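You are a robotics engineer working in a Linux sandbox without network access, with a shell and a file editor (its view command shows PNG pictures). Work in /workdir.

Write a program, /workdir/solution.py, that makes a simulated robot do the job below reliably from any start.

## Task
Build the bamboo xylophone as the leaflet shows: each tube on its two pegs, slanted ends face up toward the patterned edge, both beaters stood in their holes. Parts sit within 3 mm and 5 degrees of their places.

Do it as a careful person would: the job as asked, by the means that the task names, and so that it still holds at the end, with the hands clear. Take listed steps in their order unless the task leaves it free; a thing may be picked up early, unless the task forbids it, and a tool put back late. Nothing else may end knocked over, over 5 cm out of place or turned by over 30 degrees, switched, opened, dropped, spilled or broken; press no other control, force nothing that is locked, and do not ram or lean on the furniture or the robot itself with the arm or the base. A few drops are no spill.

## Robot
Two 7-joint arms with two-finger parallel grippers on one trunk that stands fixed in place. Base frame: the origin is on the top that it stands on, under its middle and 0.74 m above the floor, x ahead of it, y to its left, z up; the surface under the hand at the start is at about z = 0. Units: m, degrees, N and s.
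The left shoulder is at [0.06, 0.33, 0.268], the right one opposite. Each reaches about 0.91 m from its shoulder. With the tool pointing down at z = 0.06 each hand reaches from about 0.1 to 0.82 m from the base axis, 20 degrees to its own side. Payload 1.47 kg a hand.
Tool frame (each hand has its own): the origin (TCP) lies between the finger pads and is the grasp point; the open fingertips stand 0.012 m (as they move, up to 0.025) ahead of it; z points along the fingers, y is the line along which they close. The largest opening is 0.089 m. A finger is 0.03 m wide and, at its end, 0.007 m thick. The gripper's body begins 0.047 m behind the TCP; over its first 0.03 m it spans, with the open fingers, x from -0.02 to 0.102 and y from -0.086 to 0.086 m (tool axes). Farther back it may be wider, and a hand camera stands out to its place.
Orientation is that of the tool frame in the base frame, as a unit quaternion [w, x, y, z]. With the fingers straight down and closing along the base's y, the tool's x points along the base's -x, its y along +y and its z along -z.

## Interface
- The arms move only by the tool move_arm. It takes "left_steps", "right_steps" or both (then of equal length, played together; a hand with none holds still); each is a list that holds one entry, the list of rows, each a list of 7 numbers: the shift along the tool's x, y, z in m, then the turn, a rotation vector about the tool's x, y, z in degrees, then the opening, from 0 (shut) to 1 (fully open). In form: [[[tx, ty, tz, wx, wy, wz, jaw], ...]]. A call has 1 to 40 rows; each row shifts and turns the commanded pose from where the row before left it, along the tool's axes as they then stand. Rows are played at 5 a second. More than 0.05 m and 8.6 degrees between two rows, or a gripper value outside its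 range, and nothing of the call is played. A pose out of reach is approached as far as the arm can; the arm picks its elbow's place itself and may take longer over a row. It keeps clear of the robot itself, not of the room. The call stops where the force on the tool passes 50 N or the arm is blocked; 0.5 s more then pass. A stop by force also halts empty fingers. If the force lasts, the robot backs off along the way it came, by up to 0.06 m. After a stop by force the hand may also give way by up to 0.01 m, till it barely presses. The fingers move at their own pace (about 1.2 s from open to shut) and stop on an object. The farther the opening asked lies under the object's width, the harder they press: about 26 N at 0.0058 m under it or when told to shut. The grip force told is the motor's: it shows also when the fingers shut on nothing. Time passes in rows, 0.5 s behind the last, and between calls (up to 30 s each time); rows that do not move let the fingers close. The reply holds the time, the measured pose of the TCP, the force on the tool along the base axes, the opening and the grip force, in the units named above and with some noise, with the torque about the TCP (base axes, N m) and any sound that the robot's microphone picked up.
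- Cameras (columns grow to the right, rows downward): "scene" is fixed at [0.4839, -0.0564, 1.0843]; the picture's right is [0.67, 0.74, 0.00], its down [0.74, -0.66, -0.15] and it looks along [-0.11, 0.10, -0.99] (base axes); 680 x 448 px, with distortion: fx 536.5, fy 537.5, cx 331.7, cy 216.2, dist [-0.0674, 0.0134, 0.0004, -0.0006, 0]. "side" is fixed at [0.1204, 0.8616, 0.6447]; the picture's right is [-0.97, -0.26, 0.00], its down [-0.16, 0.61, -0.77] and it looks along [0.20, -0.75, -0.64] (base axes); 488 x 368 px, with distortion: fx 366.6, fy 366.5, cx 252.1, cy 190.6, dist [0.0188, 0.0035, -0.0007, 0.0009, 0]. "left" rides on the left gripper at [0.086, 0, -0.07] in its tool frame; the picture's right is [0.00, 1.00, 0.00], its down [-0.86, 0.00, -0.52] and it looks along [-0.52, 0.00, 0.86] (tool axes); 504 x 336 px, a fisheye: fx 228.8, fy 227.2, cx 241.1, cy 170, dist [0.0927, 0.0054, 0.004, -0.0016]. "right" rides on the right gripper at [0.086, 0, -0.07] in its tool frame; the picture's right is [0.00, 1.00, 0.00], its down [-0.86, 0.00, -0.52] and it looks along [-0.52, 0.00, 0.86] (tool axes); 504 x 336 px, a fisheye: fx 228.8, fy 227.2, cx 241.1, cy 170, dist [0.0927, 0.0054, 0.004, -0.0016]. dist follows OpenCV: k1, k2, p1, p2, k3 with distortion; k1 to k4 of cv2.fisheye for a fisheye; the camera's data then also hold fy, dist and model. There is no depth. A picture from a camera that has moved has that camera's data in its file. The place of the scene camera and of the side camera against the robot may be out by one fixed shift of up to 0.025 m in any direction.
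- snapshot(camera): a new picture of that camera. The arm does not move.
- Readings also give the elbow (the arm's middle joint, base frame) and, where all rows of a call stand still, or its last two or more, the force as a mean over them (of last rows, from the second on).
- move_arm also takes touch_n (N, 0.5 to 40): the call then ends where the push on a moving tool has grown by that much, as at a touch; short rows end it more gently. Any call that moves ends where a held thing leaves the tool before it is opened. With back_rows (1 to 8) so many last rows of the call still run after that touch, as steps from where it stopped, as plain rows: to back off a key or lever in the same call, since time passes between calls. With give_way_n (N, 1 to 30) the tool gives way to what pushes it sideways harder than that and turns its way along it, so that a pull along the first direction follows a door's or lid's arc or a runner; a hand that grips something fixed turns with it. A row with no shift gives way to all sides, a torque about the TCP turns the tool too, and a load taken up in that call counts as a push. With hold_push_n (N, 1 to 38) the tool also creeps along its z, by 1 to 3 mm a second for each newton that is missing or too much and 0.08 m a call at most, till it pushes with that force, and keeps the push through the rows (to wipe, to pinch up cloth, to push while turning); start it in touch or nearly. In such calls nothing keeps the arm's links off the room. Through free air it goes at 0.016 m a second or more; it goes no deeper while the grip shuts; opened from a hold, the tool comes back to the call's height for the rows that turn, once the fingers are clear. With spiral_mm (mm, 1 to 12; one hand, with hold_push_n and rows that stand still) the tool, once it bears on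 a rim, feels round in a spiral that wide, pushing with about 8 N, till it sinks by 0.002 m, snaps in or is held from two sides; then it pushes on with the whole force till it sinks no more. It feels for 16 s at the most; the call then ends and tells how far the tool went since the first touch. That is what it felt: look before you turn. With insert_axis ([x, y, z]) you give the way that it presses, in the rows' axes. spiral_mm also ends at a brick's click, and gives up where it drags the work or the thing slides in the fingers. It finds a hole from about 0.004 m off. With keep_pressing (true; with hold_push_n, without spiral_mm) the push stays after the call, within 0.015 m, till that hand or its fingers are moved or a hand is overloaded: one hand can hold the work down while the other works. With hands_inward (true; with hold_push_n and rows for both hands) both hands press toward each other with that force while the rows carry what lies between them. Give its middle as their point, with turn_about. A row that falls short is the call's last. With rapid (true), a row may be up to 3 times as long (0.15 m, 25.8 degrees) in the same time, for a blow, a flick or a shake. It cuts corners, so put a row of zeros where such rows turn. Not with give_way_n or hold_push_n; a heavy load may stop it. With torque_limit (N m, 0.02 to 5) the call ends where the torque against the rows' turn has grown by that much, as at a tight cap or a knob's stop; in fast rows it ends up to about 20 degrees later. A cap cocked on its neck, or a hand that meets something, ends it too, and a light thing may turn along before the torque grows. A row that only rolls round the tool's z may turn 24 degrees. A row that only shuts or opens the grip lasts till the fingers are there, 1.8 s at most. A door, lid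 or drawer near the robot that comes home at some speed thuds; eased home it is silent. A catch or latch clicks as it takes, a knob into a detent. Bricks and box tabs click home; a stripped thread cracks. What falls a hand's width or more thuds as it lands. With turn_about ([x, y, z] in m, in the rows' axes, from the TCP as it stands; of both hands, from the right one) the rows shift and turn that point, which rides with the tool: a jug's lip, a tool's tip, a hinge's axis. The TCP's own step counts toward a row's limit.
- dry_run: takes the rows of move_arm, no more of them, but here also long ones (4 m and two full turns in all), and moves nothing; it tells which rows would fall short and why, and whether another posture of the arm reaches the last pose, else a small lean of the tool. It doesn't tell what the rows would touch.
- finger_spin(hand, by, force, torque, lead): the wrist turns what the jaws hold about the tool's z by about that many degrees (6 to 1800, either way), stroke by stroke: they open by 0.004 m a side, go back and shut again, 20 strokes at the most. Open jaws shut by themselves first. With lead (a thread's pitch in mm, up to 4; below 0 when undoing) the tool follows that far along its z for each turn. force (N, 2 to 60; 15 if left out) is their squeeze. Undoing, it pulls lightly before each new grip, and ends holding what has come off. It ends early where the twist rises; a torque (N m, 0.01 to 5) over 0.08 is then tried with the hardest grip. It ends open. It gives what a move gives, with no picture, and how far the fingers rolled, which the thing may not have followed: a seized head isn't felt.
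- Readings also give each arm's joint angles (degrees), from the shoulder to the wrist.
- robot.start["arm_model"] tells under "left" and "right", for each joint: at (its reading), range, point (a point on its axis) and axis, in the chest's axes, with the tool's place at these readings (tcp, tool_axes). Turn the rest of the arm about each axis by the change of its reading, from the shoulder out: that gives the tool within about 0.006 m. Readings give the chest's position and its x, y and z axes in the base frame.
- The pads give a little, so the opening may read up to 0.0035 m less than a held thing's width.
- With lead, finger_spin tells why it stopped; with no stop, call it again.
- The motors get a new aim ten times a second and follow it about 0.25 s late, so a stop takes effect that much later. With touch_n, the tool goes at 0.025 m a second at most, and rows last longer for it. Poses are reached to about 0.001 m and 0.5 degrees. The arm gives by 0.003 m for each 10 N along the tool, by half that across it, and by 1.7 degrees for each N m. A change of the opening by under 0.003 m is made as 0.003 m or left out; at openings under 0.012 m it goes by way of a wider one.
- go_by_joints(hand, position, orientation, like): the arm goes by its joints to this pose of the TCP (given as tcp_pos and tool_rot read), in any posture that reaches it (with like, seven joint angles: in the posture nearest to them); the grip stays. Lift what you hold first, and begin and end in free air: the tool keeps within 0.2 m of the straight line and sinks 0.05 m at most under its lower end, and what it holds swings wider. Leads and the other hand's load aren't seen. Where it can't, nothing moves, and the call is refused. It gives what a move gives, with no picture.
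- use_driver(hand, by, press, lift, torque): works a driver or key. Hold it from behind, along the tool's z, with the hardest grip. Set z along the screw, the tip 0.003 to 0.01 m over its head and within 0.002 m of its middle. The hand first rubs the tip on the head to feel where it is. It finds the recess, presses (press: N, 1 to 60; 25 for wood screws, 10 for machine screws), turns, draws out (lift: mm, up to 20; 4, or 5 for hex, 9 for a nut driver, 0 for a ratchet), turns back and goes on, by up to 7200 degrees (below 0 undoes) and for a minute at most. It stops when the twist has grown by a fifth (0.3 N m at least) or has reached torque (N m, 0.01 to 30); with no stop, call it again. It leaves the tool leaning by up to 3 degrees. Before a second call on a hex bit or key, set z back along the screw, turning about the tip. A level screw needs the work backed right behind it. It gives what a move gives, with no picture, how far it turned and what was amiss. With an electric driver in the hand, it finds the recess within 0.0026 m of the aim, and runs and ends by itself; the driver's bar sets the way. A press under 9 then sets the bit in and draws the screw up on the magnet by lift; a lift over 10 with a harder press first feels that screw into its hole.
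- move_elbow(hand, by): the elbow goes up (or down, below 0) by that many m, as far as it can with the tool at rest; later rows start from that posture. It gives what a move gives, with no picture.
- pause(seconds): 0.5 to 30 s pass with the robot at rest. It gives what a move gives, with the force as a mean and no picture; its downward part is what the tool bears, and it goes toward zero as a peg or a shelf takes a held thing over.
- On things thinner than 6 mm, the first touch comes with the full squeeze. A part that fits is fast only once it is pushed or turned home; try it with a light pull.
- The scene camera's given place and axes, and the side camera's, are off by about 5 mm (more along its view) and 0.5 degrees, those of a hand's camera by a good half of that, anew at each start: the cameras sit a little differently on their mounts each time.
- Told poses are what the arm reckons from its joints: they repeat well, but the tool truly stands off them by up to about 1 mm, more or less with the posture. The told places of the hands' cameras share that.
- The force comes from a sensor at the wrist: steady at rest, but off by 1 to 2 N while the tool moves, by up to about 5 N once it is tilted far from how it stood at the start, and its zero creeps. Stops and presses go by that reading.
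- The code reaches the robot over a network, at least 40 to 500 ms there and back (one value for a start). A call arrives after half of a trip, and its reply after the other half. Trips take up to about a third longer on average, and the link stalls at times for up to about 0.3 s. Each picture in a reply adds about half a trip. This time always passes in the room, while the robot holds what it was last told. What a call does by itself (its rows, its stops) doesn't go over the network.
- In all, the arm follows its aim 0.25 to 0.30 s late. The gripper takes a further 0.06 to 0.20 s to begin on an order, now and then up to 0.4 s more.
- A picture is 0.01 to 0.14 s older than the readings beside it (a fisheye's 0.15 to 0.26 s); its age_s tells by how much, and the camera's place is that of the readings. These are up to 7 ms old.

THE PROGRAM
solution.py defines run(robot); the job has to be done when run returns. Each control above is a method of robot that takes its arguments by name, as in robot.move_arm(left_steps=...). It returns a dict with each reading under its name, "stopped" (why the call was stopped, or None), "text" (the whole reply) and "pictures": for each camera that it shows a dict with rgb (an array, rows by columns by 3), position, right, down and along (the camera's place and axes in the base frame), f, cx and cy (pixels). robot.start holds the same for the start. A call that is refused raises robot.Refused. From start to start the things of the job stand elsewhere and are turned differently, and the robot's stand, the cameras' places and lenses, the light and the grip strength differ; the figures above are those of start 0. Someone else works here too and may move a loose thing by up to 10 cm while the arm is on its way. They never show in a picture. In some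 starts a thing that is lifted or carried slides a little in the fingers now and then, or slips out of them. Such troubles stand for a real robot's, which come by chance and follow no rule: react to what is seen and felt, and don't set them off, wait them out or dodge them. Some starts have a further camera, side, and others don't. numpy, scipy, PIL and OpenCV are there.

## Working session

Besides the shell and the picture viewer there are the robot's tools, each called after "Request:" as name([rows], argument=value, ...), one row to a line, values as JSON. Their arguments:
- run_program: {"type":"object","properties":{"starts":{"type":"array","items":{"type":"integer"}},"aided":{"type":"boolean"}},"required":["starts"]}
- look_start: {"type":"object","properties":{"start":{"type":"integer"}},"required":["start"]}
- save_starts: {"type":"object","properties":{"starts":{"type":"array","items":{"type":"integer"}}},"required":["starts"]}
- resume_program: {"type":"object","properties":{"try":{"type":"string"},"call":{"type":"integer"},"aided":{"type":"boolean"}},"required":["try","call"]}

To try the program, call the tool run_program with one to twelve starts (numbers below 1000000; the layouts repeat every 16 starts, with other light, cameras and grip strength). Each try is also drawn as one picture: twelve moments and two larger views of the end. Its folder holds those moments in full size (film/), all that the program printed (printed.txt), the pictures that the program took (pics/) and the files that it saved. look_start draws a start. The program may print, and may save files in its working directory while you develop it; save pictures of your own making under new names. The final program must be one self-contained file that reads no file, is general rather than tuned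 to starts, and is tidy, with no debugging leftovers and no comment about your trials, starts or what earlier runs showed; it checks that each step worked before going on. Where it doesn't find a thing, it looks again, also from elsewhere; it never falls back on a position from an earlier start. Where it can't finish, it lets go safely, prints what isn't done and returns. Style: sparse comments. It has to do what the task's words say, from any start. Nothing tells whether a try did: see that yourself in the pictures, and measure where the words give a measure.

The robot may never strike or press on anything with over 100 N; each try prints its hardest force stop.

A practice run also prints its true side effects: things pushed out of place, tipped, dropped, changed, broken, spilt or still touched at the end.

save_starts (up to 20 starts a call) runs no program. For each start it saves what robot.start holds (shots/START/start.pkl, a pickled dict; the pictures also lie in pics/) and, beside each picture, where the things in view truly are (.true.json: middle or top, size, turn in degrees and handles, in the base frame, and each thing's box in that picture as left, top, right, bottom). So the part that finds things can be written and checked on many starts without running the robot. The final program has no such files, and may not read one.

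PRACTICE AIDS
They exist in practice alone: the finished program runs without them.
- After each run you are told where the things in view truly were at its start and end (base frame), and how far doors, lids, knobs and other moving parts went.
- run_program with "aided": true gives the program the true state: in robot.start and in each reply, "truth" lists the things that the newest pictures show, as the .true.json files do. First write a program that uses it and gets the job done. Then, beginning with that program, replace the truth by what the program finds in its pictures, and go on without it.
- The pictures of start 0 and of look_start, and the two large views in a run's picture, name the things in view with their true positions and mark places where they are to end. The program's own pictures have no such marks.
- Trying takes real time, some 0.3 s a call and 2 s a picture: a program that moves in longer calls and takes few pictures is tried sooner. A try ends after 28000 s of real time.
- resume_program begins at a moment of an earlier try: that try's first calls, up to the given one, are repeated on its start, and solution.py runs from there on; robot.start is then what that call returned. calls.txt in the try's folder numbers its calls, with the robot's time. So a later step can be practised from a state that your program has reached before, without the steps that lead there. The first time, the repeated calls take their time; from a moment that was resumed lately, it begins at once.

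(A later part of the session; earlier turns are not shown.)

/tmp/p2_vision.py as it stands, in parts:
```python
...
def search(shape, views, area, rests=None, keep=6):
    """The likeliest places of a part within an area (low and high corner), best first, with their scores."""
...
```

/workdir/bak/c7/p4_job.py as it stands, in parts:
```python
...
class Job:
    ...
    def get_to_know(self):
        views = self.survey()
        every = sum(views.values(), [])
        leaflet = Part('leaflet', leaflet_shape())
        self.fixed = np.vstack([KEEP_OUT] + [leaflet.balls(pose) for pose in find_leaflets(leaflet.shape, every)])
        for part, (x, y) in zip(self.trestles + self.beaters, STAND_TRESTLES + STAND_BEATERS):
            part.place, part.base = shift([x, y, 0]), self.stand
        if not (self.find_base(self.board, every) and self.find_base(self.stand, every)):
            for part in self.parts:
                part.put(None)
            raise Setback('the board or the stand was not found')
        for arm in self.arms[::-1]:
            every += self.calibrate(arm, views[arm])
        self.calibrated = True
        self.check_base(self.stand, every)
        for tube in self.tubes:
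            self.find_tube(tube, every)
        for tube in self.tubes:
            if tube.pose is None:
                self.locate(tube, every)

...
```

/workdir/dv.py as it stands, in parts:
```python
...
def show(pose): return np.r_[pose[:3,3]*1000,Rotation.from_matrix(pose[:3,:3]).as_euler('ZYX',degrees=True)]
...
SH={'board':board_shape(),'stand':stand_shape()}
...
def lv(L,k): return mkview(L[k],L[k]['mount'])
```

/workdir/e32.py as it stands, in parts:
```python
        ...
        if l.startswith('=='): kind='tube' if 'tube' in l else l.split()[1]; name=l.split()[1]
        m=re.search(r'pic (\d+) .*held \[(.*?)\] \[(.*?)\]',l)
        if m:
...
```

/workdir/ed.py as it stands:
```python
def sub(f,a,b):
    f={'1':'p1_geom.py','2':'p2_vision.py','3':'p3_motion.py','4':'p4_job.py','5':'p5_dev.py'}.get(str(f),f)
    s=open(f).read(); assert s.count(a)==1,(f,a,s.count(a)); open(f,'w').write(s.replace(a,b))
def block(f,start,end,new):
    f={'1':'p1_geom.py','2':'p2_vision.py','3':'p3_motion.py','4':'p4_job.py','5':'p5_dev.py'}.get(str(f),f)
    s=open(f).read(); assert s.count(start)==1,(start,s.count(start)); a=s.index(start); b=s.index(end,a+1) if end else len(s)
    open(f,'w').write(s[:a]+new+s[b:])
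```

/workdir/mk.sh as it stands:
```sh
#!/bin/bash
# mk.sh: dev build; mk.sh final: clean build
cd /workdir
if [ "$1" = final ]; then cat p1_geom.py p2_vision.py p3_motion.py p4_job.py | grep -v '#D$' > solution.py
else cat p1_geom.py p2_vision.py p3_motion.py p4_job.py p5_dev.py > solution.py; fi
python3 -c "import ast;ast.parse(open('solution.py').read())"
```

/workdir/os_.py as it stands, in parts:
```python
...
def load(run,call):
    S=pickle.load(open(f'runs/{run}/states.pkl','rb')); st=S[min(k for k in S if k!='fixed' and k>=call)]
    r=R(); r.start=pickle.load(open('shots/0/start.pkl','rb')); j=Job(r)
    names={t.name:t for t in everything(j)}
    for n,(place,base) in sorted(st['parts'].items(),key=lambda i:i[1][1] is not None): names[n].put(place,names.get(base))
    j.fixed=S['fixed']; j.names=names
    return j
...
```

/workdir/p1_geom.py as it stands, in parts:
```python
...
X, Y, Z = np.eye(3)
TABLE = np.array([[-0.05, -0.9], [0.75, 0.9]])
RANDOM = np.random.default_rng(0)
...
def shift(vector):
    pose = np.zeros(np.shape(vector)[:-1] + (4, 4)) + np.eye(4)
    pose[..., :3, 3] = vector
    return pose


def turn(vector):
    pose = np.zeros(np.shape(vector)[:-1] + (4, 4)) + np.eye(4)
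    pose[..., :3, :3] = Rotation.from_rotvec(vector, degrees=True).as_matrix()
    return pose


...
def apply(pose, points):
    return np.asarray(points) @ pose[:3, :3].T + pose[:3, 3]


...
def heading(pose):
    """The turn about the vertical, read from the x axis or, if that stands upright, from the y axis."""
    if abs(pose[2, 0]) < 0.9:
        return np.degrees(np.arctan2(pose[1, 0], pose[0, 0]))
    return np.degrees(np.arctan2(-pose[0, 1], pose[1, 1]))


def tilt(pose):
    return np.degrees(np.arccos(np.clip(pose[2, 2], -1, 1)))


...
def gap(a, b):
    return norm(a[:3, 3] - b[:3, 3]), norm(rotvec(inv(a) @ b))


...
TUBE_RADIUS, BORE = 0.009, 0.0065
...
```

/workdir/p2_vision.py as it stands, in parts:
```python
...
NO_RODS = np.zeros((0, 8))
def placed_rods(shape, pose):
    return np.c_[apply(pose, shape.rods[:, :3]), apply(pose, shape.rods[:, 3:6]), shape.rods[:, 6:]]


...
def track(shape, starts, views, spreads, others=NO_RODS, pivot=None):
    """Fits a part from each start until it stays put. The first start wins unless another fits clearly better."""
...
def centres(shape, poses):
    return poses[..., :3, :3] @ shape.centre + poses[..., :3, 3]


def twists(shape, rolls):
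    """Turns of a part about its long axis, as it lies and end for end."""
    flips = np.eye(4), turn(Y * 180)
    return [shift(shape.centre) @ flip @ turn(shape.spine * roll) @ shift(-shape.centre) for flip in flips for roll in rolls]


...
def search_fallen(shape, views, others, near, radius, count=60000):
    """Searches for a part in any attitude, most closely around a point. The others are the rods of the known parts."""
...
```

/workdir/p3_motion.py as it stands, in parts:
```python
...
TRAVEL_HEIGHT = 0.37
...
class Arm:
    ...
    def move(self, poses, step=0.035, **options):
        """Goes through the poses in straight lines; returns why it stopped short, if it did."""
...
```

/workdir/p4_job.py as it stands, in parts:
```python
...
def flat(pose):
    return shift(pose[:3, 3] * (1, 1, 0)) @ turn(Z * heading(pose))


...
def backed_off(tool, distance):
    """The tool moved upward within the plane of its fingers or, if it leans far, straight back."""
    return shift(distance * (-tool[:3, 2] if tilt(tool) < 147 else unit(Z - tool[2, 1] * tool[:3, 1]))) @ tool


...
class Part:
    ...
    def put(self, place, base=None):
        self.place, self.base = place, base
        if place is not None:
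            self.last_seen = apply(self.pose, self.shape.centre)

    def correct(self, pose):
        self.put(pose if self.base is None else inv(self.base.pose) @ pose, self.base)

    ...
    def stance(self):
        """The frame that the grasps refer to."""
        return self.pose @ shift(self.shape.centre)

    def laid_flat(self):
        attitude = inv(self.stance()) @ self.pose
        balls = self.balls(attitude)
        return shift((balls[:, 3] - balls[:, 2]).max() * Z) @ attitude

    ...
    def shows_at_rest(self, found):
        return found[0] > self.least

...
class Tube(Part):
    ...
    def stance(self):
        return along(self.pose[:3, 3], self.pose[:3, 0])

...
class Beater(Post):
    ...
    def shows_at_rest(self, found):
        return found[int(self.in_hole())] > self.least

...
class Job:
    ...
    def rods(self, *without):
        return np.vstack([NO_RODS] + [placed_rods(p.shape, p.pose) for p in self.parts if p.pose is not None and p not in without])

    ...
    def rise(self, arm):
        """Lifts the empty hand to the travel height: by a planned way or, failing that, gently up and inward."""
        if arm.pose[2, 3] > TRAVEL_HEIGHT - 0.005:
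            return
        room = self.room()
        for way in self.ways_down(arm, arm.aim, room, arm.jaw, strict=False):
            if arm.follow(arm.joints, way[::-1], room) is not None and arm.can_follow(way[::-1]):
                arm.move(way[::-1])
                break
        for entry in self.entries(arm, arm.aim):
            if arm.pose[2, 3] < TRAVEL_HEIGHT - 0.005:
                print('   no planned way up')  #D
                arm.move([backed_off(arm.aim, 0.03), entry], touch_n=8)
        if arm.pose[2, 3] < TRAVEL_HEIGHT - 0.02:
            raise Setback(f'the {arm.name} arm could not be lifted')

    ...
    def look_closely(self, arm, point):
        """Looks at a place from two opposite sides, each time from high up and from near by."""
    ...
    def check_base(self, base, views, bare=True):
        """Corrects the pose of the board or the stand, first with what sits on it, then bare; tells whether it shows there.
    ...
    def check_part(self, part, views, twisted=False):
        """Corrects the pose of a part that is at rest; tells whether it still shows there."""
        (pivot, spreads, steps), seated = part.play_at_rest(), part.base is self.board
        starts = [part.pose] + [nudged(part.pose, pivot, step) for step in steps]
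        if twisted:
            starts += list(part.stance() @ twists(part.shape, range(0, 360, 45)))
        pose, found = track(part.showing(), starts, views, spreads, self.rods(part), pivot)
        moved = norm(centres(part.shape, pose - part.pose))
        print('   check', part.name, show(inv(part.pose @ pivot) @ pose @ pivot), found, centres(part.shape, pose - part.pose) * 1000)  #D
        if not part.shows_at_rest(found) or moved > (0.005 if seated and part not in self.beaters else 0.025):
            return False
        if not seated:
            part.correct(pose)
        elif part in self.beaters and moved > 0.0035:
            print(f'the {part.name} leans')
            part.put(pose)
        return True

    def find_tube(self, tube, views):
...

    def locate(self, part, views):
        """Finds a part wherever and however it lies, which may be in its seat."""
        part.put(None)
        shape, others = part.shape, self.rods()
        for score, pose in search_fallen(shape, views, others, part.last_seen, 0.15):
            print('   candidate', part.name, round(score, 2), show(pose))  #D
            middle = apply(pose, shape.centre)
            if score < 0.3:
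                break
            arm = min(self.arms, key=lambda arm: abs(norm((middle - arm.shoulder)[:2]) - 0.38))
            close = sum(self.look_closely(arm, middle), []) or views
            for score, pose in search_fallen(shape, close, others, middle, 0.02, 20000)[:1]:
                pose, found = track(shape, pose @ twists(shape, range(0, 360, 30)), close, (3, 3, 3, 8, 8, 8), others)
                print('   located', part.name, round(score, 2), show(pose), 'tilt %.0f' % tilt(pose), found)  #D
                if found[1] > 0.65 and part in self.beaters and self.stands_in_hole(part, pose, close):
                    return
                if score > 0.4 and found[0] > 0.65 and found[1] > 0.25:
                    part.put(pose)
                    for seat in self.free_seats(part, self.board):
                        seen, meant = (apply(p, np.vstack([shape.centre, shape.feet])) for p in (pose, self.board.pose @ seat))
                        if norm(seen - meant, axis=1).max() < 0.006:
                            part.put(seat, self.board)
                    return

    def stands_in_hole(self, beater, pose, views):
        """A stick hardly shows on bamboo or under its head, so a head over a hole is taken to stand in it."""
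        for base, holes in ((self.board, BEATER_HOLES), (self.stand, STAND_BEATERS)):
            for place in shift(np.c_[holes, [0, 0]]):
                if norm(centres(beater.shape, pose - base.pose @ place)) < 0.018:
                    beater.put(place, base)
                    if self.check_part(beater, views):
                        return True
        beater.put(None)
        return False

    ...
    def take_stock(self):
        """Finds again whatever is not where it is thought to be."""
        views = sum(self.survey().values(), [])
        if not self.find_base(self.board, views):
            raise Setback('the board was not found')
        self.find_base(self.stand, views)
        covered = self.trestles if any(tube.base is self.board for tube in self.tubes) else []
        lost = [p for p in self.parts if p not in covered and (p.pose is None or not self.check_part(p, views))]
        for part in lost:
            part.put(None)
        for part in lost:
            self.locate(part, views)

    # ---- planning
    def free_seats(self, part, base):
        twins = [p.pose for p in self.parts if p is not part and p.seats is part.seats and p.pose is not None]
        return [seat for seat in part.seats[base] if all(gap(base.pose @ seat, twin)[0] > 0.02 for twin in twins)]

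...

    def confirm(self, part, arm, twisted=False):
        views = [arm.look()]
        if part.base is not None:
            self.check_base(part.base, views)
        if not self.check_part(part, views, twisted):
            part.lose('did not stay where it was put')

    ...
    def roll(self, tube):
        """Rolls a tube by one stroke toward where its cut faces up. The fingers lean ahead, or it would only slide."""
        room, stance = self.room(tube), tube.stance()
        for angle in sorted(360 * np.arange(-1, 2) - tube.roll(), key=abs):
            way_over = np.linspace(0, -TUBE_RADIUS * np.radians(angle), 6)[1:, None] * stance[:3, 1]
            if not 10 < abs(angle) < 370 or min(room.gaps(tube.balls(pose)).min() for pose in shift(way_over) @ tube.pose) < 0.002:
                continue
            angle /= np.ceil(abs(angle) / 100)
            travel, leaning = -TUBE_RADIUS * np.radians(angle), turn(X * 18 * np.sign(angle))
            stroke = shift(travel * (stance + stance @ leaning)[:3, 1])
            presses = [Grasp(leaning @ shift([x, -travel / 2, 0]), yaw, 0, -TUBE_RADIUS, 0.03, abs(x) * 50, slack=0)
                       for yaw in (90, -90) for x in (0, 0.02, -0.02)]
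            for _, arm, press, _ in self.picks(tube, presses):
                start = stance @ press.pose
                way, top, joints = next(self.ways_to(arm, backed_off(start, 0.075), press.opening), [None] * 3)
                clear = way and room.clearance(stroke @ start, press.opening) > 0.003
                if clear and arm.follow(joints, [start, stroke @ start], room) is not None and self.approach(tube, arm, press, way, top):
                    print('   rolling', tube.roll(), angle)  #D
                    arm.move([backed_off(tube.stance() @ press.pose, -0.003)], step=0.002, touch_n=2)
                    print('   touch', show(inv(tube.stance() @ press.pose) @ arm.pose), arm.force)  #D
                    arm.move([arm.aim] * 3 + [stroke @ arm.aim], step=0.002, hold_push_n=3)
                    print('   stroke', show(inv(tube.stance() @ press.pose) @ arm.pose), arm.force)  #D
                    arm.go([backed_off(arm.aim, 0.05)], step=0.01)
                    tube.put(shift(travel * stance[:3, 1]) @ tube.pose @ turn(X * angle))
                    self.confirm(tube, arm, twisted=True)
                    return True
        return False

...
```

View /workdir/v/o.png

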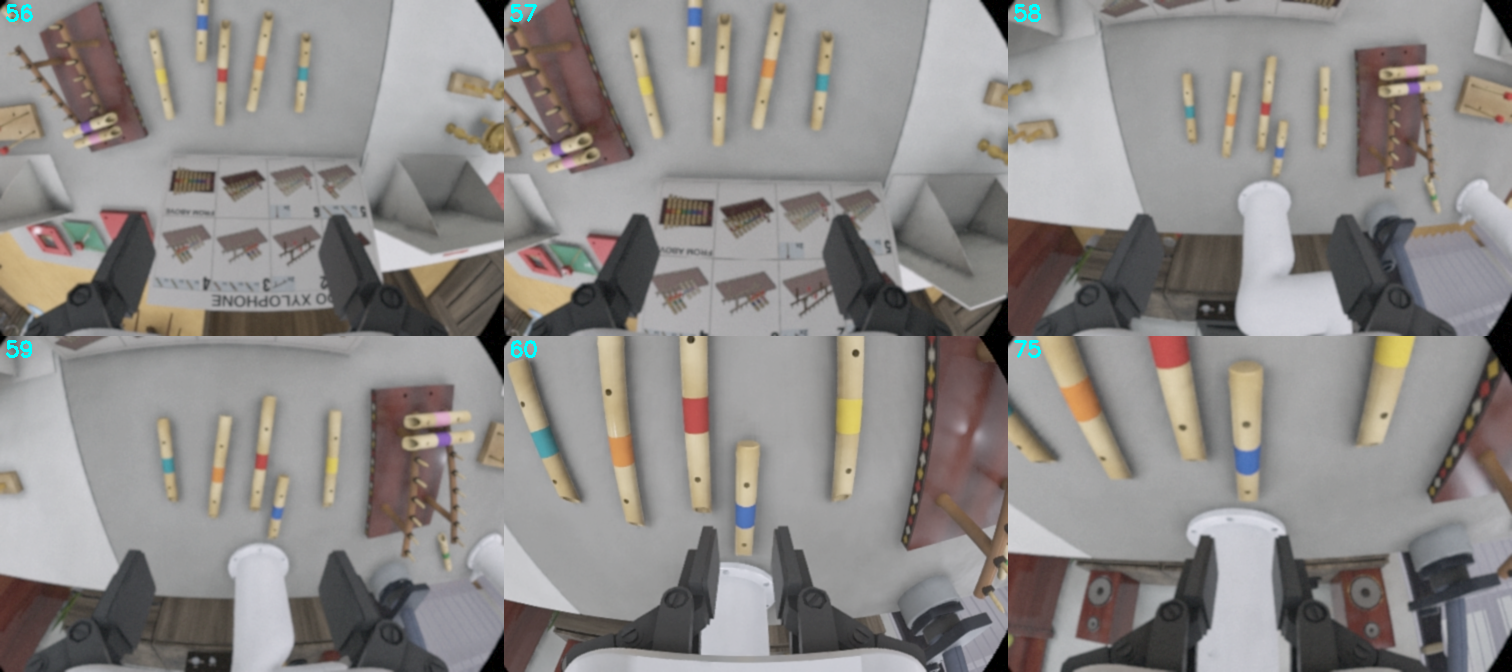

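```bash
cd /workdir && mkdir -p bak/c12 && cp p[1-5]_*.py bak/c12/ && cat > ed1.py <<'EOF'
from ed import *
sub(4, '''            if arm.pose[2, 3] < TRAVEL_HEIGHT - 0.005:
                print('   no planned way up')  #D
                arm.move([backed_off(arm.aim, 0.03), entry], touch_n=8)
''', '''            for pose in (backed_off(arm.aim, 0.03), entry):
                if arm.pose[2, 3] < TRAVEL_HEIGHT - 0.005:
                    print('   no planned way up')  #D
                    arm.move([pose], touch_n=8)
''')
sub(1, "TABLE = np.array([[-0.05, -0.9], [0.75, 0.9]])", "TABLE = np.array([[-0.05, -0.9], [0.66, 0.9]])")
block(4, "    def locate(self, part, views):", "    def stands_in_hole(", '''    def inspect(self, point):
        arm = min(self.arms, key=lambda arm: abs(norm((point - arm.shoulder)[:2]) - 0.38))
        return sum(self.look_closely(arm, point), [])

    def locate(self, part, views):
        """Finds a part wherever and however it lies, which may be in its seat."""
        part.put(None)
        shape, others = part.shape, self.rods()
        candidates = search_fallen(shape, views, others, part.last_seen, 0.15)
        print('   candidates', part.name, [(round(score, 2), show(pose)) for score, pose in candidates])  #D
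        for middle in [centres(shape, pose) for score, pose in candidates if score > 0.3] + [part.last_seen]:
            close = self.inspect(middle) or views
            for score, pose in search_fallen(shape, close, others, middle, 0.02, 20000)[:1]:
                guesses = [shift(TUBE_RADIUS * Z) @ flat(pose)] * (part in self.tubes) + [pose]
                starts = [guess @ twist for guess in guesses for twist in twists(shape, range(0, 360, 30))]
                pose, found = track(shape, starts, close, (3, 3, 3, 8, 8, 8), others)
                print('   located', part.name, round(score, 2), show(pose), 'tilt %.0f' % tilt(pose), found)  #D
                if found[1] > 0.65 and part in self.beaters and self.stands_in_hole(part, pose, close):
                    return
                if score > 0.4 and found[0] > 0.65 and found[1] > 0.25 and centres(shape, pose)[0] < TABLE[1, 0]:
                    part.put(pose)
                    for seat in self.free_seats(part, self.board):
                        seen, meant = (apply(p, np.vstack([shape.centre, shape.feet])) for p in (pose, self.board.pose @ seat))
                        if norm(seen - meant, axis=1).max() < 0.006:
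                            part.put(seat, self.board)
                    return

''')
sub(4, '''        lost = [p for p in self.parts if p not in covered and (p.pose is None or not self.check_part(p, views))]
        for part in lost:
            part.put(None)
        for part in lost:
            self.locate(part, views)
''', '''        for part in self.parts:
            if part.pose is not None and part not in covered and not self.check_part(part, views):
                close = self.inspect(centres(part.shape, part.pose))
                if close and part.base is not None:
                    self.check_base(part.base, close)
                if not close or not self.check_part(part, close):
                    part.put(None)
        for part in self.parts:
            if part.pose is None:
                self.locate(part, views)
''')
sub(4, '''        if not part.shows_at_rest(found) or moved > (0.005 if seated and part not in self.beaters else 0.025):
            return False
        if not seated:
            part.correct(pose)
        elif part in self.beaters and moved > 0.0035:
            print(f'the {part.name} leans')
            part.put(pose)
        return True
''', '''        if not part.shows_at_rest(found) or moved > 0.025:
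            return False
        if not seated:
            part.correct(pose)
        elif part not in self.beaters:
            return moved < 0.005 and gap(pose, part.pose)[1] < 30
        elif moved > 0.0035:
            print(f'the {part.name} leans')
            part.put(pose)
        return True
''')
sub(4, "    def confirm(self, part, arm, twisted=False):", "    def confirm(self, part, arm):")
sub(4, "        if not self.check_part(part, views, twisted):", "        if not self.check_part(part, views, part in self.tubes):")
sub(4, "self.confirm(tube, arm, twisted=True)", "self.confirm(tube, arm)")
EOF
python3 ed1.py && ./mk.sh && cat dv.py | head -40; grep -n "located .* tube" runs/03[4-9]*/dev.txt runs/04*/dev.txt | cut -c1-250 | wc -l
```

```text
import pickle, numpy as np, cv2
exec(open('p1_geom.py').read()); exec(open('p2_vision.py').read())
from geo import save, sheet, gam
np.set_printoptions(precision=2,suppress=True,linewidth=170)
def mkview(p,mount=np.eye(4)):
    h=p['name']; T=shift(p['pose'][h][0]); T[:3,:3]=p['pose'][h][1]
    if norm(mount[:3,3])<0.05: mount=inv(T)@frame(p['position'],p['right'],np.array(p['along']))@mount
    return View(p,T,p['width'][h],mount)
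def show(pose): return np.r_[pose[:3,3]*1000,Rotation.from_matrix(pose[:3,:3]).as_euler('ZYX',degrees=True)]
def draw(v,items,s=3,others=NO_RODS,crop=True,mask=False):
    im=gam(np.clip(v.rgb*130,0,255).astype(np.uint8))
    if mask: im=(im*(0.6+0.4*v.mask[...,None])).astype(np.uint8)
    im=cv2.resize(im,None,fx=s,fy=s,interpolation=cv2.INTER_CUBIC); U=[]
    for sh,pose in items:
        P,N,C,G=v.outline(sh,pose,others)
        if not len(P): continue
        off,px=v.edges(P,N,C,2)
        u,w=v.project(P); u=(u+.5)*s-.5; w=(w+.5)*s-.5; U.append(np.c_[u,w])
        for a,b,o in zip(u,w,off):
            cv2.circle(im,(int(round(a)),int(round(b))),1,(255,0,0) if np.isnan(o) else (0,255,0) if abs(o)<0.9 else (0,0,255),-1)
    if crop and U:
        U=np.vstack(U); a=np.maximum(U.min(0)-25,0).astype(int); b=(U.max(0)+25).astype(int); im=im[a[1]:b[1],a[0]:b[0]]
    return np.ascontiguousarray(im)
SH={'board':board_shape(),'stand':stand_shape()}
for k in range(2): SH[f'trestle {k+1}']=trestle_shape(); SH[f'beater {k+1}']=beater_shape()
for k in range(8): SH[f'{NAMES[k]} tube']=tube_shape(k)
def runlog(r):
    import glob
    return pickle.load(open(sorted(glob.glob(f'runs/{r}*/log.pkl'),key=len)[0],'rb'))
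def lv(L,k): return mkview(L[k],L[k]['mount'])
27
```

```bash
cd /workdir && grep -n "located .* tube" runs/03[4-9]*/dev.txt runs/04*/dev.txt | sed 's/\[pic \([0-9]*\) c[0-9]* t=[0-9]*\]/p\1/g' | cut -c1-210; cat > e56.py <<'EOF'
from dv import *
import re,glob,time
for f in sorted(glob.glob('runs/03[4-9]*/dev.txt')+glob.glob('runs/04*/dev.txt')):
    for line in open(f):
        m=re.search(r'located (\w+ tube) \S+ \[([^\]]*)\]',line)
        if not m: continue
        pics=[int(x) for x in re.findall(r'pic (\d+)',line)]
        if not pics: continue
        L=pickle.load(open(f.replace('dev.txt','log.pkl'),'rb')); views=[lv(L,k) for k in pics]
        v=np.array(m.group(2).split(),float); pose=shift(v[:3]/1000); pose[:3,:3]=Rotation.from_euler('ZYX',v[3:],degrees=True).as_matrix()
        shape=SH[m.group(1)]; P=L[pics[0]]['parts']
        others=np.vstack([NO_RODS]+[placed_rods(SH[n],p) for n,p in P.items() if p is not None and n not in ('board','stand',m.group(1))])
        fl=shift(pose[:3,3]*(1,1,0)+TUBE_RADIUS*Z)@turn(Z*heading(pose)); t0=time.time()
        p2,found=track(shape,[g@t for g in (fl,pose) for t in twists(shape,range(0,360,30))],views,(3,3,3,8,8,8),others)
        print(f[5:17],m.group(1),v,line[-18:-1],'->',show(p2),found,'%.0fs'%(time.time()-t0))
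EOF
python3 e56.py
```

```text
runs/034_start3/dev.txt:152:   p70   p71   p72   p73   located green tube 0.98 [ 241.49 -134.11    9.88   90.01   -0.11    0.57] tilt 1 [0.99 0.98 0.77]
runs/034_start5/dev.txt:186:   p82   p83   p84   p85   located yellow tube 0.97 [175.56 197.07   9.18 161.82  -0.23  -0.54] tilt 1 [0.98 0.97 0.86]
runs/035_start27/dev.txt:210:   p91   p92   p93   p94   located red tube 0.98 [294.14 279.34   8.61 168.73  -0.3   -0.25] tilt 0 [0.97 0.92 0.88]
runs/035_start30/dev.txt:78:   p42   p43   p44   p45   located pink tube 0.97 [373.69 580.55   8.63 -10.61   0.34 179.82] tilt 180 [0.96 0.98 0.63]
runs/035_start30/dev.txt:80:   p46   p47   p48   p49   located teal tube 0.95 [230.08 675.71   8.32 -54.75  -0.09   2.4 ] tilt 2 [0.92 0.93 0.97]
runs/035_start31/dev.txt:178:   p79   p80   p81   p82   located green tube 0.98 [339.63 -69.78   9.51 -23.33  -0.12   0.19] tilt 0 [0.99 0.82 0.82]
runs/035_start35/dev.txt:113:   p56   p57   p58   p59   located blue tube 0.98 [546.45 120.39   8.5  145.8   -0.36  -1.66] tilt 2 [0.95 0.98 0.85]
runs/037_start32/dev.txt:114:   p56   p57   p58   p59   located blue tube 0.97 [ 245.5   184.01    9.09 -169.19   -0.56  179.83] tilt 179 [0.95 0.82 0.7 ]
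runs/038_start33/dev.txt:142:   p66   p67   p68   p69   located teal tube 0.96 [348.28 476.36   8.66 179.54  -0.46  -0.23] tilt 1 [0.95 0.98 0.81]
runs/038_start34/dev.txt:103:   located purple tube 0.91 [ 180.08 -254.49   10.13  -96.62    0.28 -178.48] tilt 178 [0.88 0.51 0.77]
runs/039_start39/dev.txt:164:   p70   p71   p72   p73   located green tube 0.98 [205.51  71.14   9.58 -61.5   -0.24   0.34] tilt 0 [0.99 0.98 0.82]
runs/039_start40/dev.txt:187:   p77   p78   p79   p80   located yellow tube 0.97 [ 78.35 131.65   9.64 -49.85  -0.03   0.72] tilt 1 [0.99 0.98 0.87]
runs/039_start48/dev.txt:122:   located blue tube 0.9 [ 121.03  224.47    9.12 -174.      0.68    0.61] tilt 1 [0.9  0.32 0.71]
runs/039_start49/dev.txt:84:   p42   p43   p44   p45   located pink tube 0.97 [285.58 537.91   8.46 161.52  -0.34   2.04] tilt 2 [0.97 0.98 0.74]
runs/040_start51/dev.txt:85:   p42   p43   p44   p45   located pink tube 0.97 [ 330.07  417.42    9.09 -169.08   -0.5  -179.5 ] tilt 179 [0.96 0.97 0.6 ]
runs/040_start53/dev.txt:167:   located purple tube 0.87 [ 188.19 -221.31   10.04 -161.67   -0.02   81.26] tilt 81 [0.94 0.4  0.56]
runs/040_start56/dev.txt:86:   p42   p43   p44   p45   located pink tube 0.97 [177.01 538.77   9.45 -21.81  -0.71  -0.71] tilt 1 [0.97 0.98 0.8 ]
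runs/040_start57/dev.txt:84:   p42   p43   p44   p45   located pink tube 0.96 [ 212.21  524.44    8.81   13.13    0.42 -179.94] tilt 180 [0.96 0.98 0.64]
runs/040_start59/dev.txt:145:   p63   p64   p65   p66   located teal tube 0.95 [412.61 459.86   8.8  -75.53   0.25 179.8 ] tilt 180 [0.97 0.66 0.65]
runs/040_start60/dev.txt:224:   p91   p92   p93   p94   located red tube 0.98 [325.35 503.25   8.15 -11.97  -0.24  -0.64] tilt 1 [0.98 0.92 0.84]
runs/043_start62/dev.txt:169:   p72   p73   p74   p75   located green tube 0.98 [213.68 -97.51   9.54 -67.07  -0.18   0.03] tilt 0 [0.99 0.98 0.79]
runs/043_start62/dev.txt:215:   p95   p96   p97   p98   located yellow tube 0.96 [261.31 350.41   9.77 174.37  -0.03  46.61] tilt 47 [0.97 0.69 0.74]
runs/043_start63/dev.txt:105:   p49   p50   p51   p52   located purple tube 0.97 [ 256.97 -219.14    9.97   77.26   -0.14    0.19] tilt 0 [0.99 0.98 0.89]
runs/043_start65/dev.txt:123:   p56   p57   p58   p59   located blue tube 0.92 [ 204.22  303.02    8.29  177.68   10.01 -177.36] tilt 170 [0.89 0.28 0.73]
runs/043_start66/dev.txt:182:   p77   p78   p79   p80   located yellow tube 0.98 [ 114.03  -17.37    9.27 -143.88   -0.47    1.21] tilt 1 [0.94 0.98 0.87]
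runs/043_start72/dev.txt:104:   p49   p50   p51   p52   located purple tube 0.97 [293.16  -9.58   9.44 -95.38  -0.19   0.06] tilt 0 [0.99 0.98 0.82]
runs/043_start90/dev.txt:167:   p70   p71   p72   p73   located green tube 0.98 [  10.44 -545.59    9.11  103.4    -0.22   -0.45] tilt 0 [0.98 0.98 0.79]
034_start3/d green tube [ 241.49 -134.11    9.88   90.01   -0.11    0.57]  [0.99 0.98 0.77] -> [ 241.49 -134.11    9.88   90.     -0.11    0.64] [0.99 0.98 0.77] 3s
034_start5/d yellow tube [175.56 197.07   9.18 161.82  -0.23  -0.54]  [0.98 0.97 0.86] -> [175.56 197.07   9.17 161.82  -0.22  -0.5 ] [0.98 0.97 0.86] 2s
035_start27/ red tube [294.14 279.34   8.61 168.73  -0.3   -0.25]  [0.97 0.92 0.88] -> [294.14 279.34   8.62 168.73  -0.3   -0.34] [0.97 0.92 0.88] 3s
035_start30/ pink tube [373.69 580.55   8.63 -10.61   0.34 179.82]  [0.96 0.98 0.63] -> [373.64 580.53   8.57 169.43  -0.68   1.41] [0.97 0.98 0.71] 2s
035_start30/ teal tube [230.08 675.71   8.32 -54.75  -0.09   2.4 ]  [0.92 0.93 0.97] -> [230.07 675.7    8.33 -54.75  -0.09   1.95] [0.92 0.93 0.97] 2s
035_start31/ green tube [339.63 -69.78   9.51 -23.33  -0.12   0.19]  [0.99 0.82 0.82] -> [339.63 -69.78   9.51 -23.33  -0.12   0.05] [0.99 0.81 0.82] 2s
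035_start35/ blue tube [546.45 120.39   8.5  145.8   -0.36  -1.66]  [0.95 0.98 0.85] -> [546.43 120.36   8.54 145.82  -0.42  -0.03] [0.95 0.98 0.83] 2sTraceback (most recent call last):
  File "/workdir/e56.py", line 9, in <module>
    L=pickle.load(open(f.replace('dev.txt','log.pkl'),'rb')); views=[lv(L,k) for k in pics]
                                                                     ~~^^^^^
  File "/workdir/dv.py", line 30, in lv
    def lv(L,k): return mkview(L[k],L[k]['mount'])
                               ~^^^
IndexError: list index out of range
```

```bash
cd /workdir && sed -i "s/L=pickle.load(open(f.replace('dev.txt','log.pkl'),'rb')); views=/L=pickle.load(open(f.replace('dev.txt','log.pkl'),'rb'))\n        if max(pics)>=len(L): continue\n        views=/" e56.py && python3 e56.py 2>&1 | tail -17
```

```text
035_start31/ green tube [339.63 -69.78   9.51 -23.33  -0.12   0.19]  [0.99 0.82 0.82] -> [339.63 -69.78   9.51 -23.33  -0.12   0.05] [0.99 0.81 0.82] 2s
035_start35/ blue tube [546.45 120.39   8.5  145.8   -0.36  -1.66]  [0.95 0.98 0.85] -> [546.43 120.36   8.54 145.82  -0.42  -0.03] [0.95 0.98 0.83] 2s
039_start39/ green tube [205.51  71.14   9.58 -61.5   -0.24   0.34]  [0.99 0.98 0.82] -> [205.51  71.14   9.57 -61.5   -0.24   0.32] [0.99 0.98 0.82] 3s
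039_start40/ yellow tube [ 78.35 131.65   9.64 -49.85  -0.03   0.72]  [0.99 0.98 0.87] -> [ 78.35 131.65   9.64 -49.85  -0.03   0.74] [0.99 0.98 0.87] 3s
039_start49/ pink tube [285.58 537.91   8.46 161.52  -0.34   2.04]  [0.97 0.98 0.74] -> [285.58 537.97   8.45 161.53  -0.34  -0.17] [0.97 0.98 0.74] 2s
040_start51/ pink tube [ 330.07  417.42    9.09 -169.08   -0.5  -179.5 ]  [0.96 0.97 0.6 ] -> [ 330.09  417.44    9.18 -169.11   -0.69    0.21] [0.96 0.97 0.72] 2s
040_start56/ pink tube [177.01 538.77   9.45 -21.81  -0.71  -0.71]  [0.97 0.98 0.8 ] -> [177.01 538.77   9.45 -21.81  -0.71  -0.68] [0.97 0.98 0.8 ] 2s
040_start57/ pink tube [ 212.21  524.44    8.81   13.13    0.42 -179.94]  [0.96 0.98 0.64] -> [ 212.18  524.39    8.79 -166.94   -0.72    2.06] [0.97 0.98 0.72] 2s
040_start59/ teal tube [412.61 459.86   8.8  -75.53   0.25 179.8 ]  [0.97 0.66 0.65] -> [412.63 459.81   8.83 104.5    0.13  -2.03] [0.98 0.65 0.71] 2s
040_start60/ red tube [325.35 503.25   8.15 -11.97  -0.24  -0.64]  [0.98 0.92 0.84] -> [325.35 503.26   8.16 -11.97  -0.24  -0.46] [0.98 0.92 0.84] 4s
043_start62/ green tube [213.68 -97.51   9.54 -67.07  -0.18   0.03]  [0.99 0.98 0.79] -> [213.67 -97.51   9.53 -67.07  -0.18  -0.02] [0.99 0.97 0.79] 2s
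043_start62/ yellow tube [261.31 350.41   9.77 174.37  -0.03  46.61]  [0.97 0.69 0.74] -> [261.32 350.38   9.82 174.36  -0.13  50.76] [0.97 0.64 0.81] 2s
043_start63/ purple tube [ 256.97 -219.14    9.97   77.26   -0.14    0.19]  [0.99 0.98 0.89] -> [ 256.97 -219.14    9.97   77.26   -0.14    0.16] [0.99 0.98 0.89] 3s
043_start65/ blue tube [ 204.22  303.02    8.29  177.68   10.01 -177.36]  [0.89 0.28 0.73] -> [203.21 302.98   7.92 176.62   4.21   1.81] [0.92 0.33 0.66] 4s
043_start66/ yellow tube [ 114.03  -17.37    9.27 -143.88   -0.47    1.21]  [0.94 0.98 0.87] -> [ 114.03  -17.36    9.24 -143.88   -0.46    1.  ] [0.94 0.98 0.87] 3s
043_start72/ purple tube [293.16  -9.58   9.44 -95.38  -0.19   0.06]  [0.99 0.98 0.82] -> [293.16  -9.58   9.43 -95.38  -0.19   0.01] [0.99 0.98 0.82] 2s
043_start90/ green tube [  10.44 -545.59    9.11  103.4    -0.22   -0.45]  [0.98 0.98 0.79] -> [  10.44 -545.59    9.11  103.4    -0.22   -0.41] [0.98 0.98 0.79] 2s
```

```bash
cd /workdir && cat > ed1.py <<'EOF'
from ed import *
sub(4, '''                    part.put(pose)
                    for seat in self.free_seats(part, self.board):
''', '''                    part.put(pose)
                    if part in self.tubes and pose[2, 3] < 1.5 * TUBE_RADIUS:
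                        part.put(flat(part.stance()) @ part.laid_flat())
                    for seat in self.free_seats(part, self.board):
''')
EOF
python3 ed1.py && ./mk.sh && awk '/== yellow tube/{f=1} /== orange tube/{exit} f{print}' runs/043_start62/dev.txt | grep -v "base board\|base stand\|dry run" | grep -v "check \(pink\|purple\|blue\|teal\|green\|orange\|red\|beater\)" | cut -c1-200 | head -70
```

```text
== yellow tube 559.2 660.9
   options 34 28
   plan True left [ -6.55  -3.2   22.8  177.86  14.85 171.72] 2.99 [-18.66 -34.7   -1.3  122.79   3.21 108.27 -15.  ] [ 19.32 -35.24  15.49 157.06  -1.84  69.76 -63.84] height 0.16
   [pic 83 c382 t=674]   check yellow tube [ 0.67  0.27 -0.17 -0.12 -0.26 -1.03] [0.95 0.91 0.6 ] [-0.64 -0.33 -0.18]
   [pic 84 c385 t=678]   check yellow tube [ 0.35  0.18 -0.28  0.04 -0.08 -0.3 ] [0.92 0.91 0.77] [-0.33 -0.21 -0.28]
   at pick [-0.19  0.5  -0.55  0.06  0.19  0.11] [ 0.1 -1.5  0.6]
   gripped 0.0185 [ 0.3 -1.5  1.5] [-0.17  0.45 -0.88  0.06  0.19  0.11]
   [pic 85 c392 t=688]   held [-0.07 -0.38 -0.23 -1.42 -0.25  1.91] [0.89 0.91 0.76] 0.0185
   off [-110.73    2.78   67.46  -75.08   -5.51  -20.58] stopped in row 8 (left hand): the held thing left the tool; the commanded pose is now the measured one
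the left arm stopped: stopped in row 8 (left hand): the held thing left the tool; the commanded pose is now the measured one; looking again
   [pic 86 c396 t=692]the yellow tube slipped out
   candidate yellow tube 0.87 [ 258.84  350.83   13.89  174.43    1.61 -179.97]
   [pic 95 c429 t=750]   [pic 96 c432 t=754]   [pic 97 c438 t=763]   [pic 98 c441 t=768]   located yellow tube 0.96 [261.31 350.41   9.77 174.37  -0.03  46.61] tilt 47 [0.97 0.69 0.74]
== yellow tube 721.1 767.6
   options 0 0
   [pic 99 c449 t=783]   check yellow tube [ 0.3   0.46 -0.94 -0.24 -0.31 -1.04] [0.97 0.91 0.72] [-0.35 -0.43 -0.93]
   [pic 100 c452 t=788]   check yellow tube [-0.14  0.11  0.24 -0.13  0.07 -0.02] [0.95 0.91 0.73] [ 0.13 -0.12  0.24]
   rolling 45.55181527886438 78.34702898487261
   off [-0.43 -0.22 -3.83  0.06 -0.01 -0.14] stopped in row 10 (left hand): the force on the tool changed by as much as was asked; the commanded pose now lies on the row's line, as far along as the to
   touch [ 0.49 -0.22 -0.98  0.06 -0.01 -0.14] [-0.1 -1.1  1.2]
   stroke [24.32  0.31 -4.94  0.24  0.   -0.28] [-0.8 -1.1  3.7]
   [pic 101 c458 t=800]   check yellow tube [ 0.2  -1.41 -0.19  0.31  0.16 16.38] [0.97 0.   0.9 ] [-0.05  1.43 -0.19]
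== yellow tube 721.1 799.9
   options 0 0
   off [-1.57  1.54  2.3   0.01  0.08 -0.08] None
   [pic 102 c465 t=809]   check yellow tube [-0.11 -0.26 -0.1  -0.2  -0.04 -0.64] [0.97 0.   0.9 ] [ 0.14  0.25 -0.1 ]
   [pic 103 c468 t=814]   check yellow tube [0.01 0.19 0.27 0.22 0.09 2.14] [0.97 0.   0.9 ] [-0.03 -0.19  0.27]
   rolling 141.78116112342744 73.23945089366764
   off [-0.59 -0.14 -3.62 -0.15 -0.01 -0.07] stopped in row 10 (left hand): the force on the tool changed by as much as was asked; the commanded pose now lies on the row's line, as far along as the to
   touch [ 0.33 -0.14 -0.76 -0.15 -0.01 -0.07] [ 0.3 -1.5  1.2]
   stroke [22.61 -0.05 -4.74  0.   -0.09  0.03] [-0.6 -1.2  4.5]
   [pic 104 c474 t=826]   check yellow tube [-0.29 -2.83  0.29 -0.26 -0.22 11.27] [0.97 0.91 0.9 ] [0.57 2.79 0.29]
== yellow tube 721.1 826.2
   options 0 0
   [pic 105 c481 t=836]   check yellow tube [ 0.2  -0.27 -0.21  0.12 -0.14  0.42] [0.97 0.91 0.9 ] [-0.17  0.29 -0.21]
   [pic 106 c484 t=840]   check yellow tube [ 0.19  0.09  0.18 -0.2   0.11 -1.21] [0.97 0.91 0.9 ] [-0.2  -0.07  0.18]
   rolling -134.50470425151718 66.85679588260795
   off [-1.23  0.66 -3.52  0.06 -0.01 -0.18] stopped in row 10 (left hand): the force on the tool changed by as much as was asked; the commanded pose now lies on the row's line, as far along as the to
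   touch [-0.3   0.66 -0.67  0.06 -0.01 -0.18] [-0.1 -1.5  1.4]
   stroke [20.17  0.14 -3.53  0.06 -0.17 -0.19] [-0.2 -1.5  3.3]
   off [ 0.49 -1.1   1.79  0.    0.    0.  ] None
   [pic 107 c490 t=852]   check yellow tube [ -0.28   4.29  -0.44   0.09   0.13 -21.77] [0.96 0.74 0.9 ] [-0.17 -4.3  -0.44]
== yellow tube 721.1 852.2
   options 0 0
   [pic 108 c497 t=862]   check yellow tube [-0.18 -0.28  0.27 -0.03 -0.1   0.73] [0.92 0.77 0.9 ] [0.2  0.26 0.27]
   [pic 109 c500 t=866]   check yellow tube [-0.15  0.1  -0.11  0.01  0.06 -1.16] [0.97 0.69 0.9 ] [ 0.14 -0.11 -0.11]
   rolling -89.84848852877906 89.41838849834939
   off [-0.56  0.77 -3.67  0.1  -0.01 -0.07] stopped in row 10 (left hand): the force on the tool changed by as much as was asked; the commanded pose now lies on the row's line, as far along as the to
   touch [ 0.37  0.77 -0.82  0.1  -0.01 -0.07] [-0.7 -1.4  1.9]
   stroke [28.52  0.67 -5.24  0.11 -0.09 -0.15] [-0.9 -0.6  4. ]
   [pic 110 c506 t=879]   check yellow tube [ 0.22  0.13  0.04 -0.04  0.13  3.58] [0.8  0.91 0.87] [-0.23 -0.1   0.04]
== yellow tube 721.1 878.9
   options 36 24
   plan True left [ -6.55   0.    22.32 180.    15.   180.  ] 2.45 [-14.52 -36.02   1.6  123.73  -4.17 106.49 -20.  ] [ 24.49 -45.16  15.44 164.01  -4.04  65.14 -57.5 ] height 0.16
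   [pic 111 c513 t=890]   check yellow tube [ 0.74 -0.91 -0.57  0.2  -0.29 -3.42] [0.93 0.91 0.82] [-0.65  0.98 -0.57]
   [pic 112 c516 t=895]   check yellow tube [0.1  0.33 0.13 0.05 0.11 0.38] [0.93 0.91 0.71] [-0.13 -0.32  0.13]
   at pick [0.57 0.06 0.18 0.28 0.06 0.08] [ 0.1 -1.7  0.6]
   gripped 0.0181 [ 0.  -1.6  0.7] [ 0.6  -0.05 -0.04 -0.29  0.06  0.01]
   [pic 113 c523 t=904]   held [ 0.29  0.02  0.08 -0.35 -0.02  0.15] [0.85 0.91 0.88] 0.0181
   [pic 114 c527 t=912]   held [-0.26 -0.21 -0.82  0.12  0.27  0.04] [0.84 0.91 0.88] 0.0181
   align [-0.68 -0.65 34.63  0.12  0.2  -0.07]
   [pic 115 c530 t=916]   held [-0.03  0.01  0.    0.03 -0.01  0.03] [0.84 0.91 0.8 ] 0.0181
   align [ 0.11 -1.24 27.11  0.15  0.19 -0.04]
   down 0.0 0.0 [ 0.82  0.12 -0.06] [ 0.1 -0.5  0.2] stopped in row 19 (left hand): the force on the tool changed by as much as was a
   [pic 116 c534 t=924]   held [-0.12  0.05  0.16  0.    0.04 -0.39] [0.89 0.86 0.79] 0.0181
   is at [ 0.03 -0.73  0.08  0.16  0.15 -0.34]
   check yellow tube [-0.39 -1.14  0.65  0.35  0.21 -0.57] [0.93 0.84 0.53] [ 1.1  -0.49  0.65]
```

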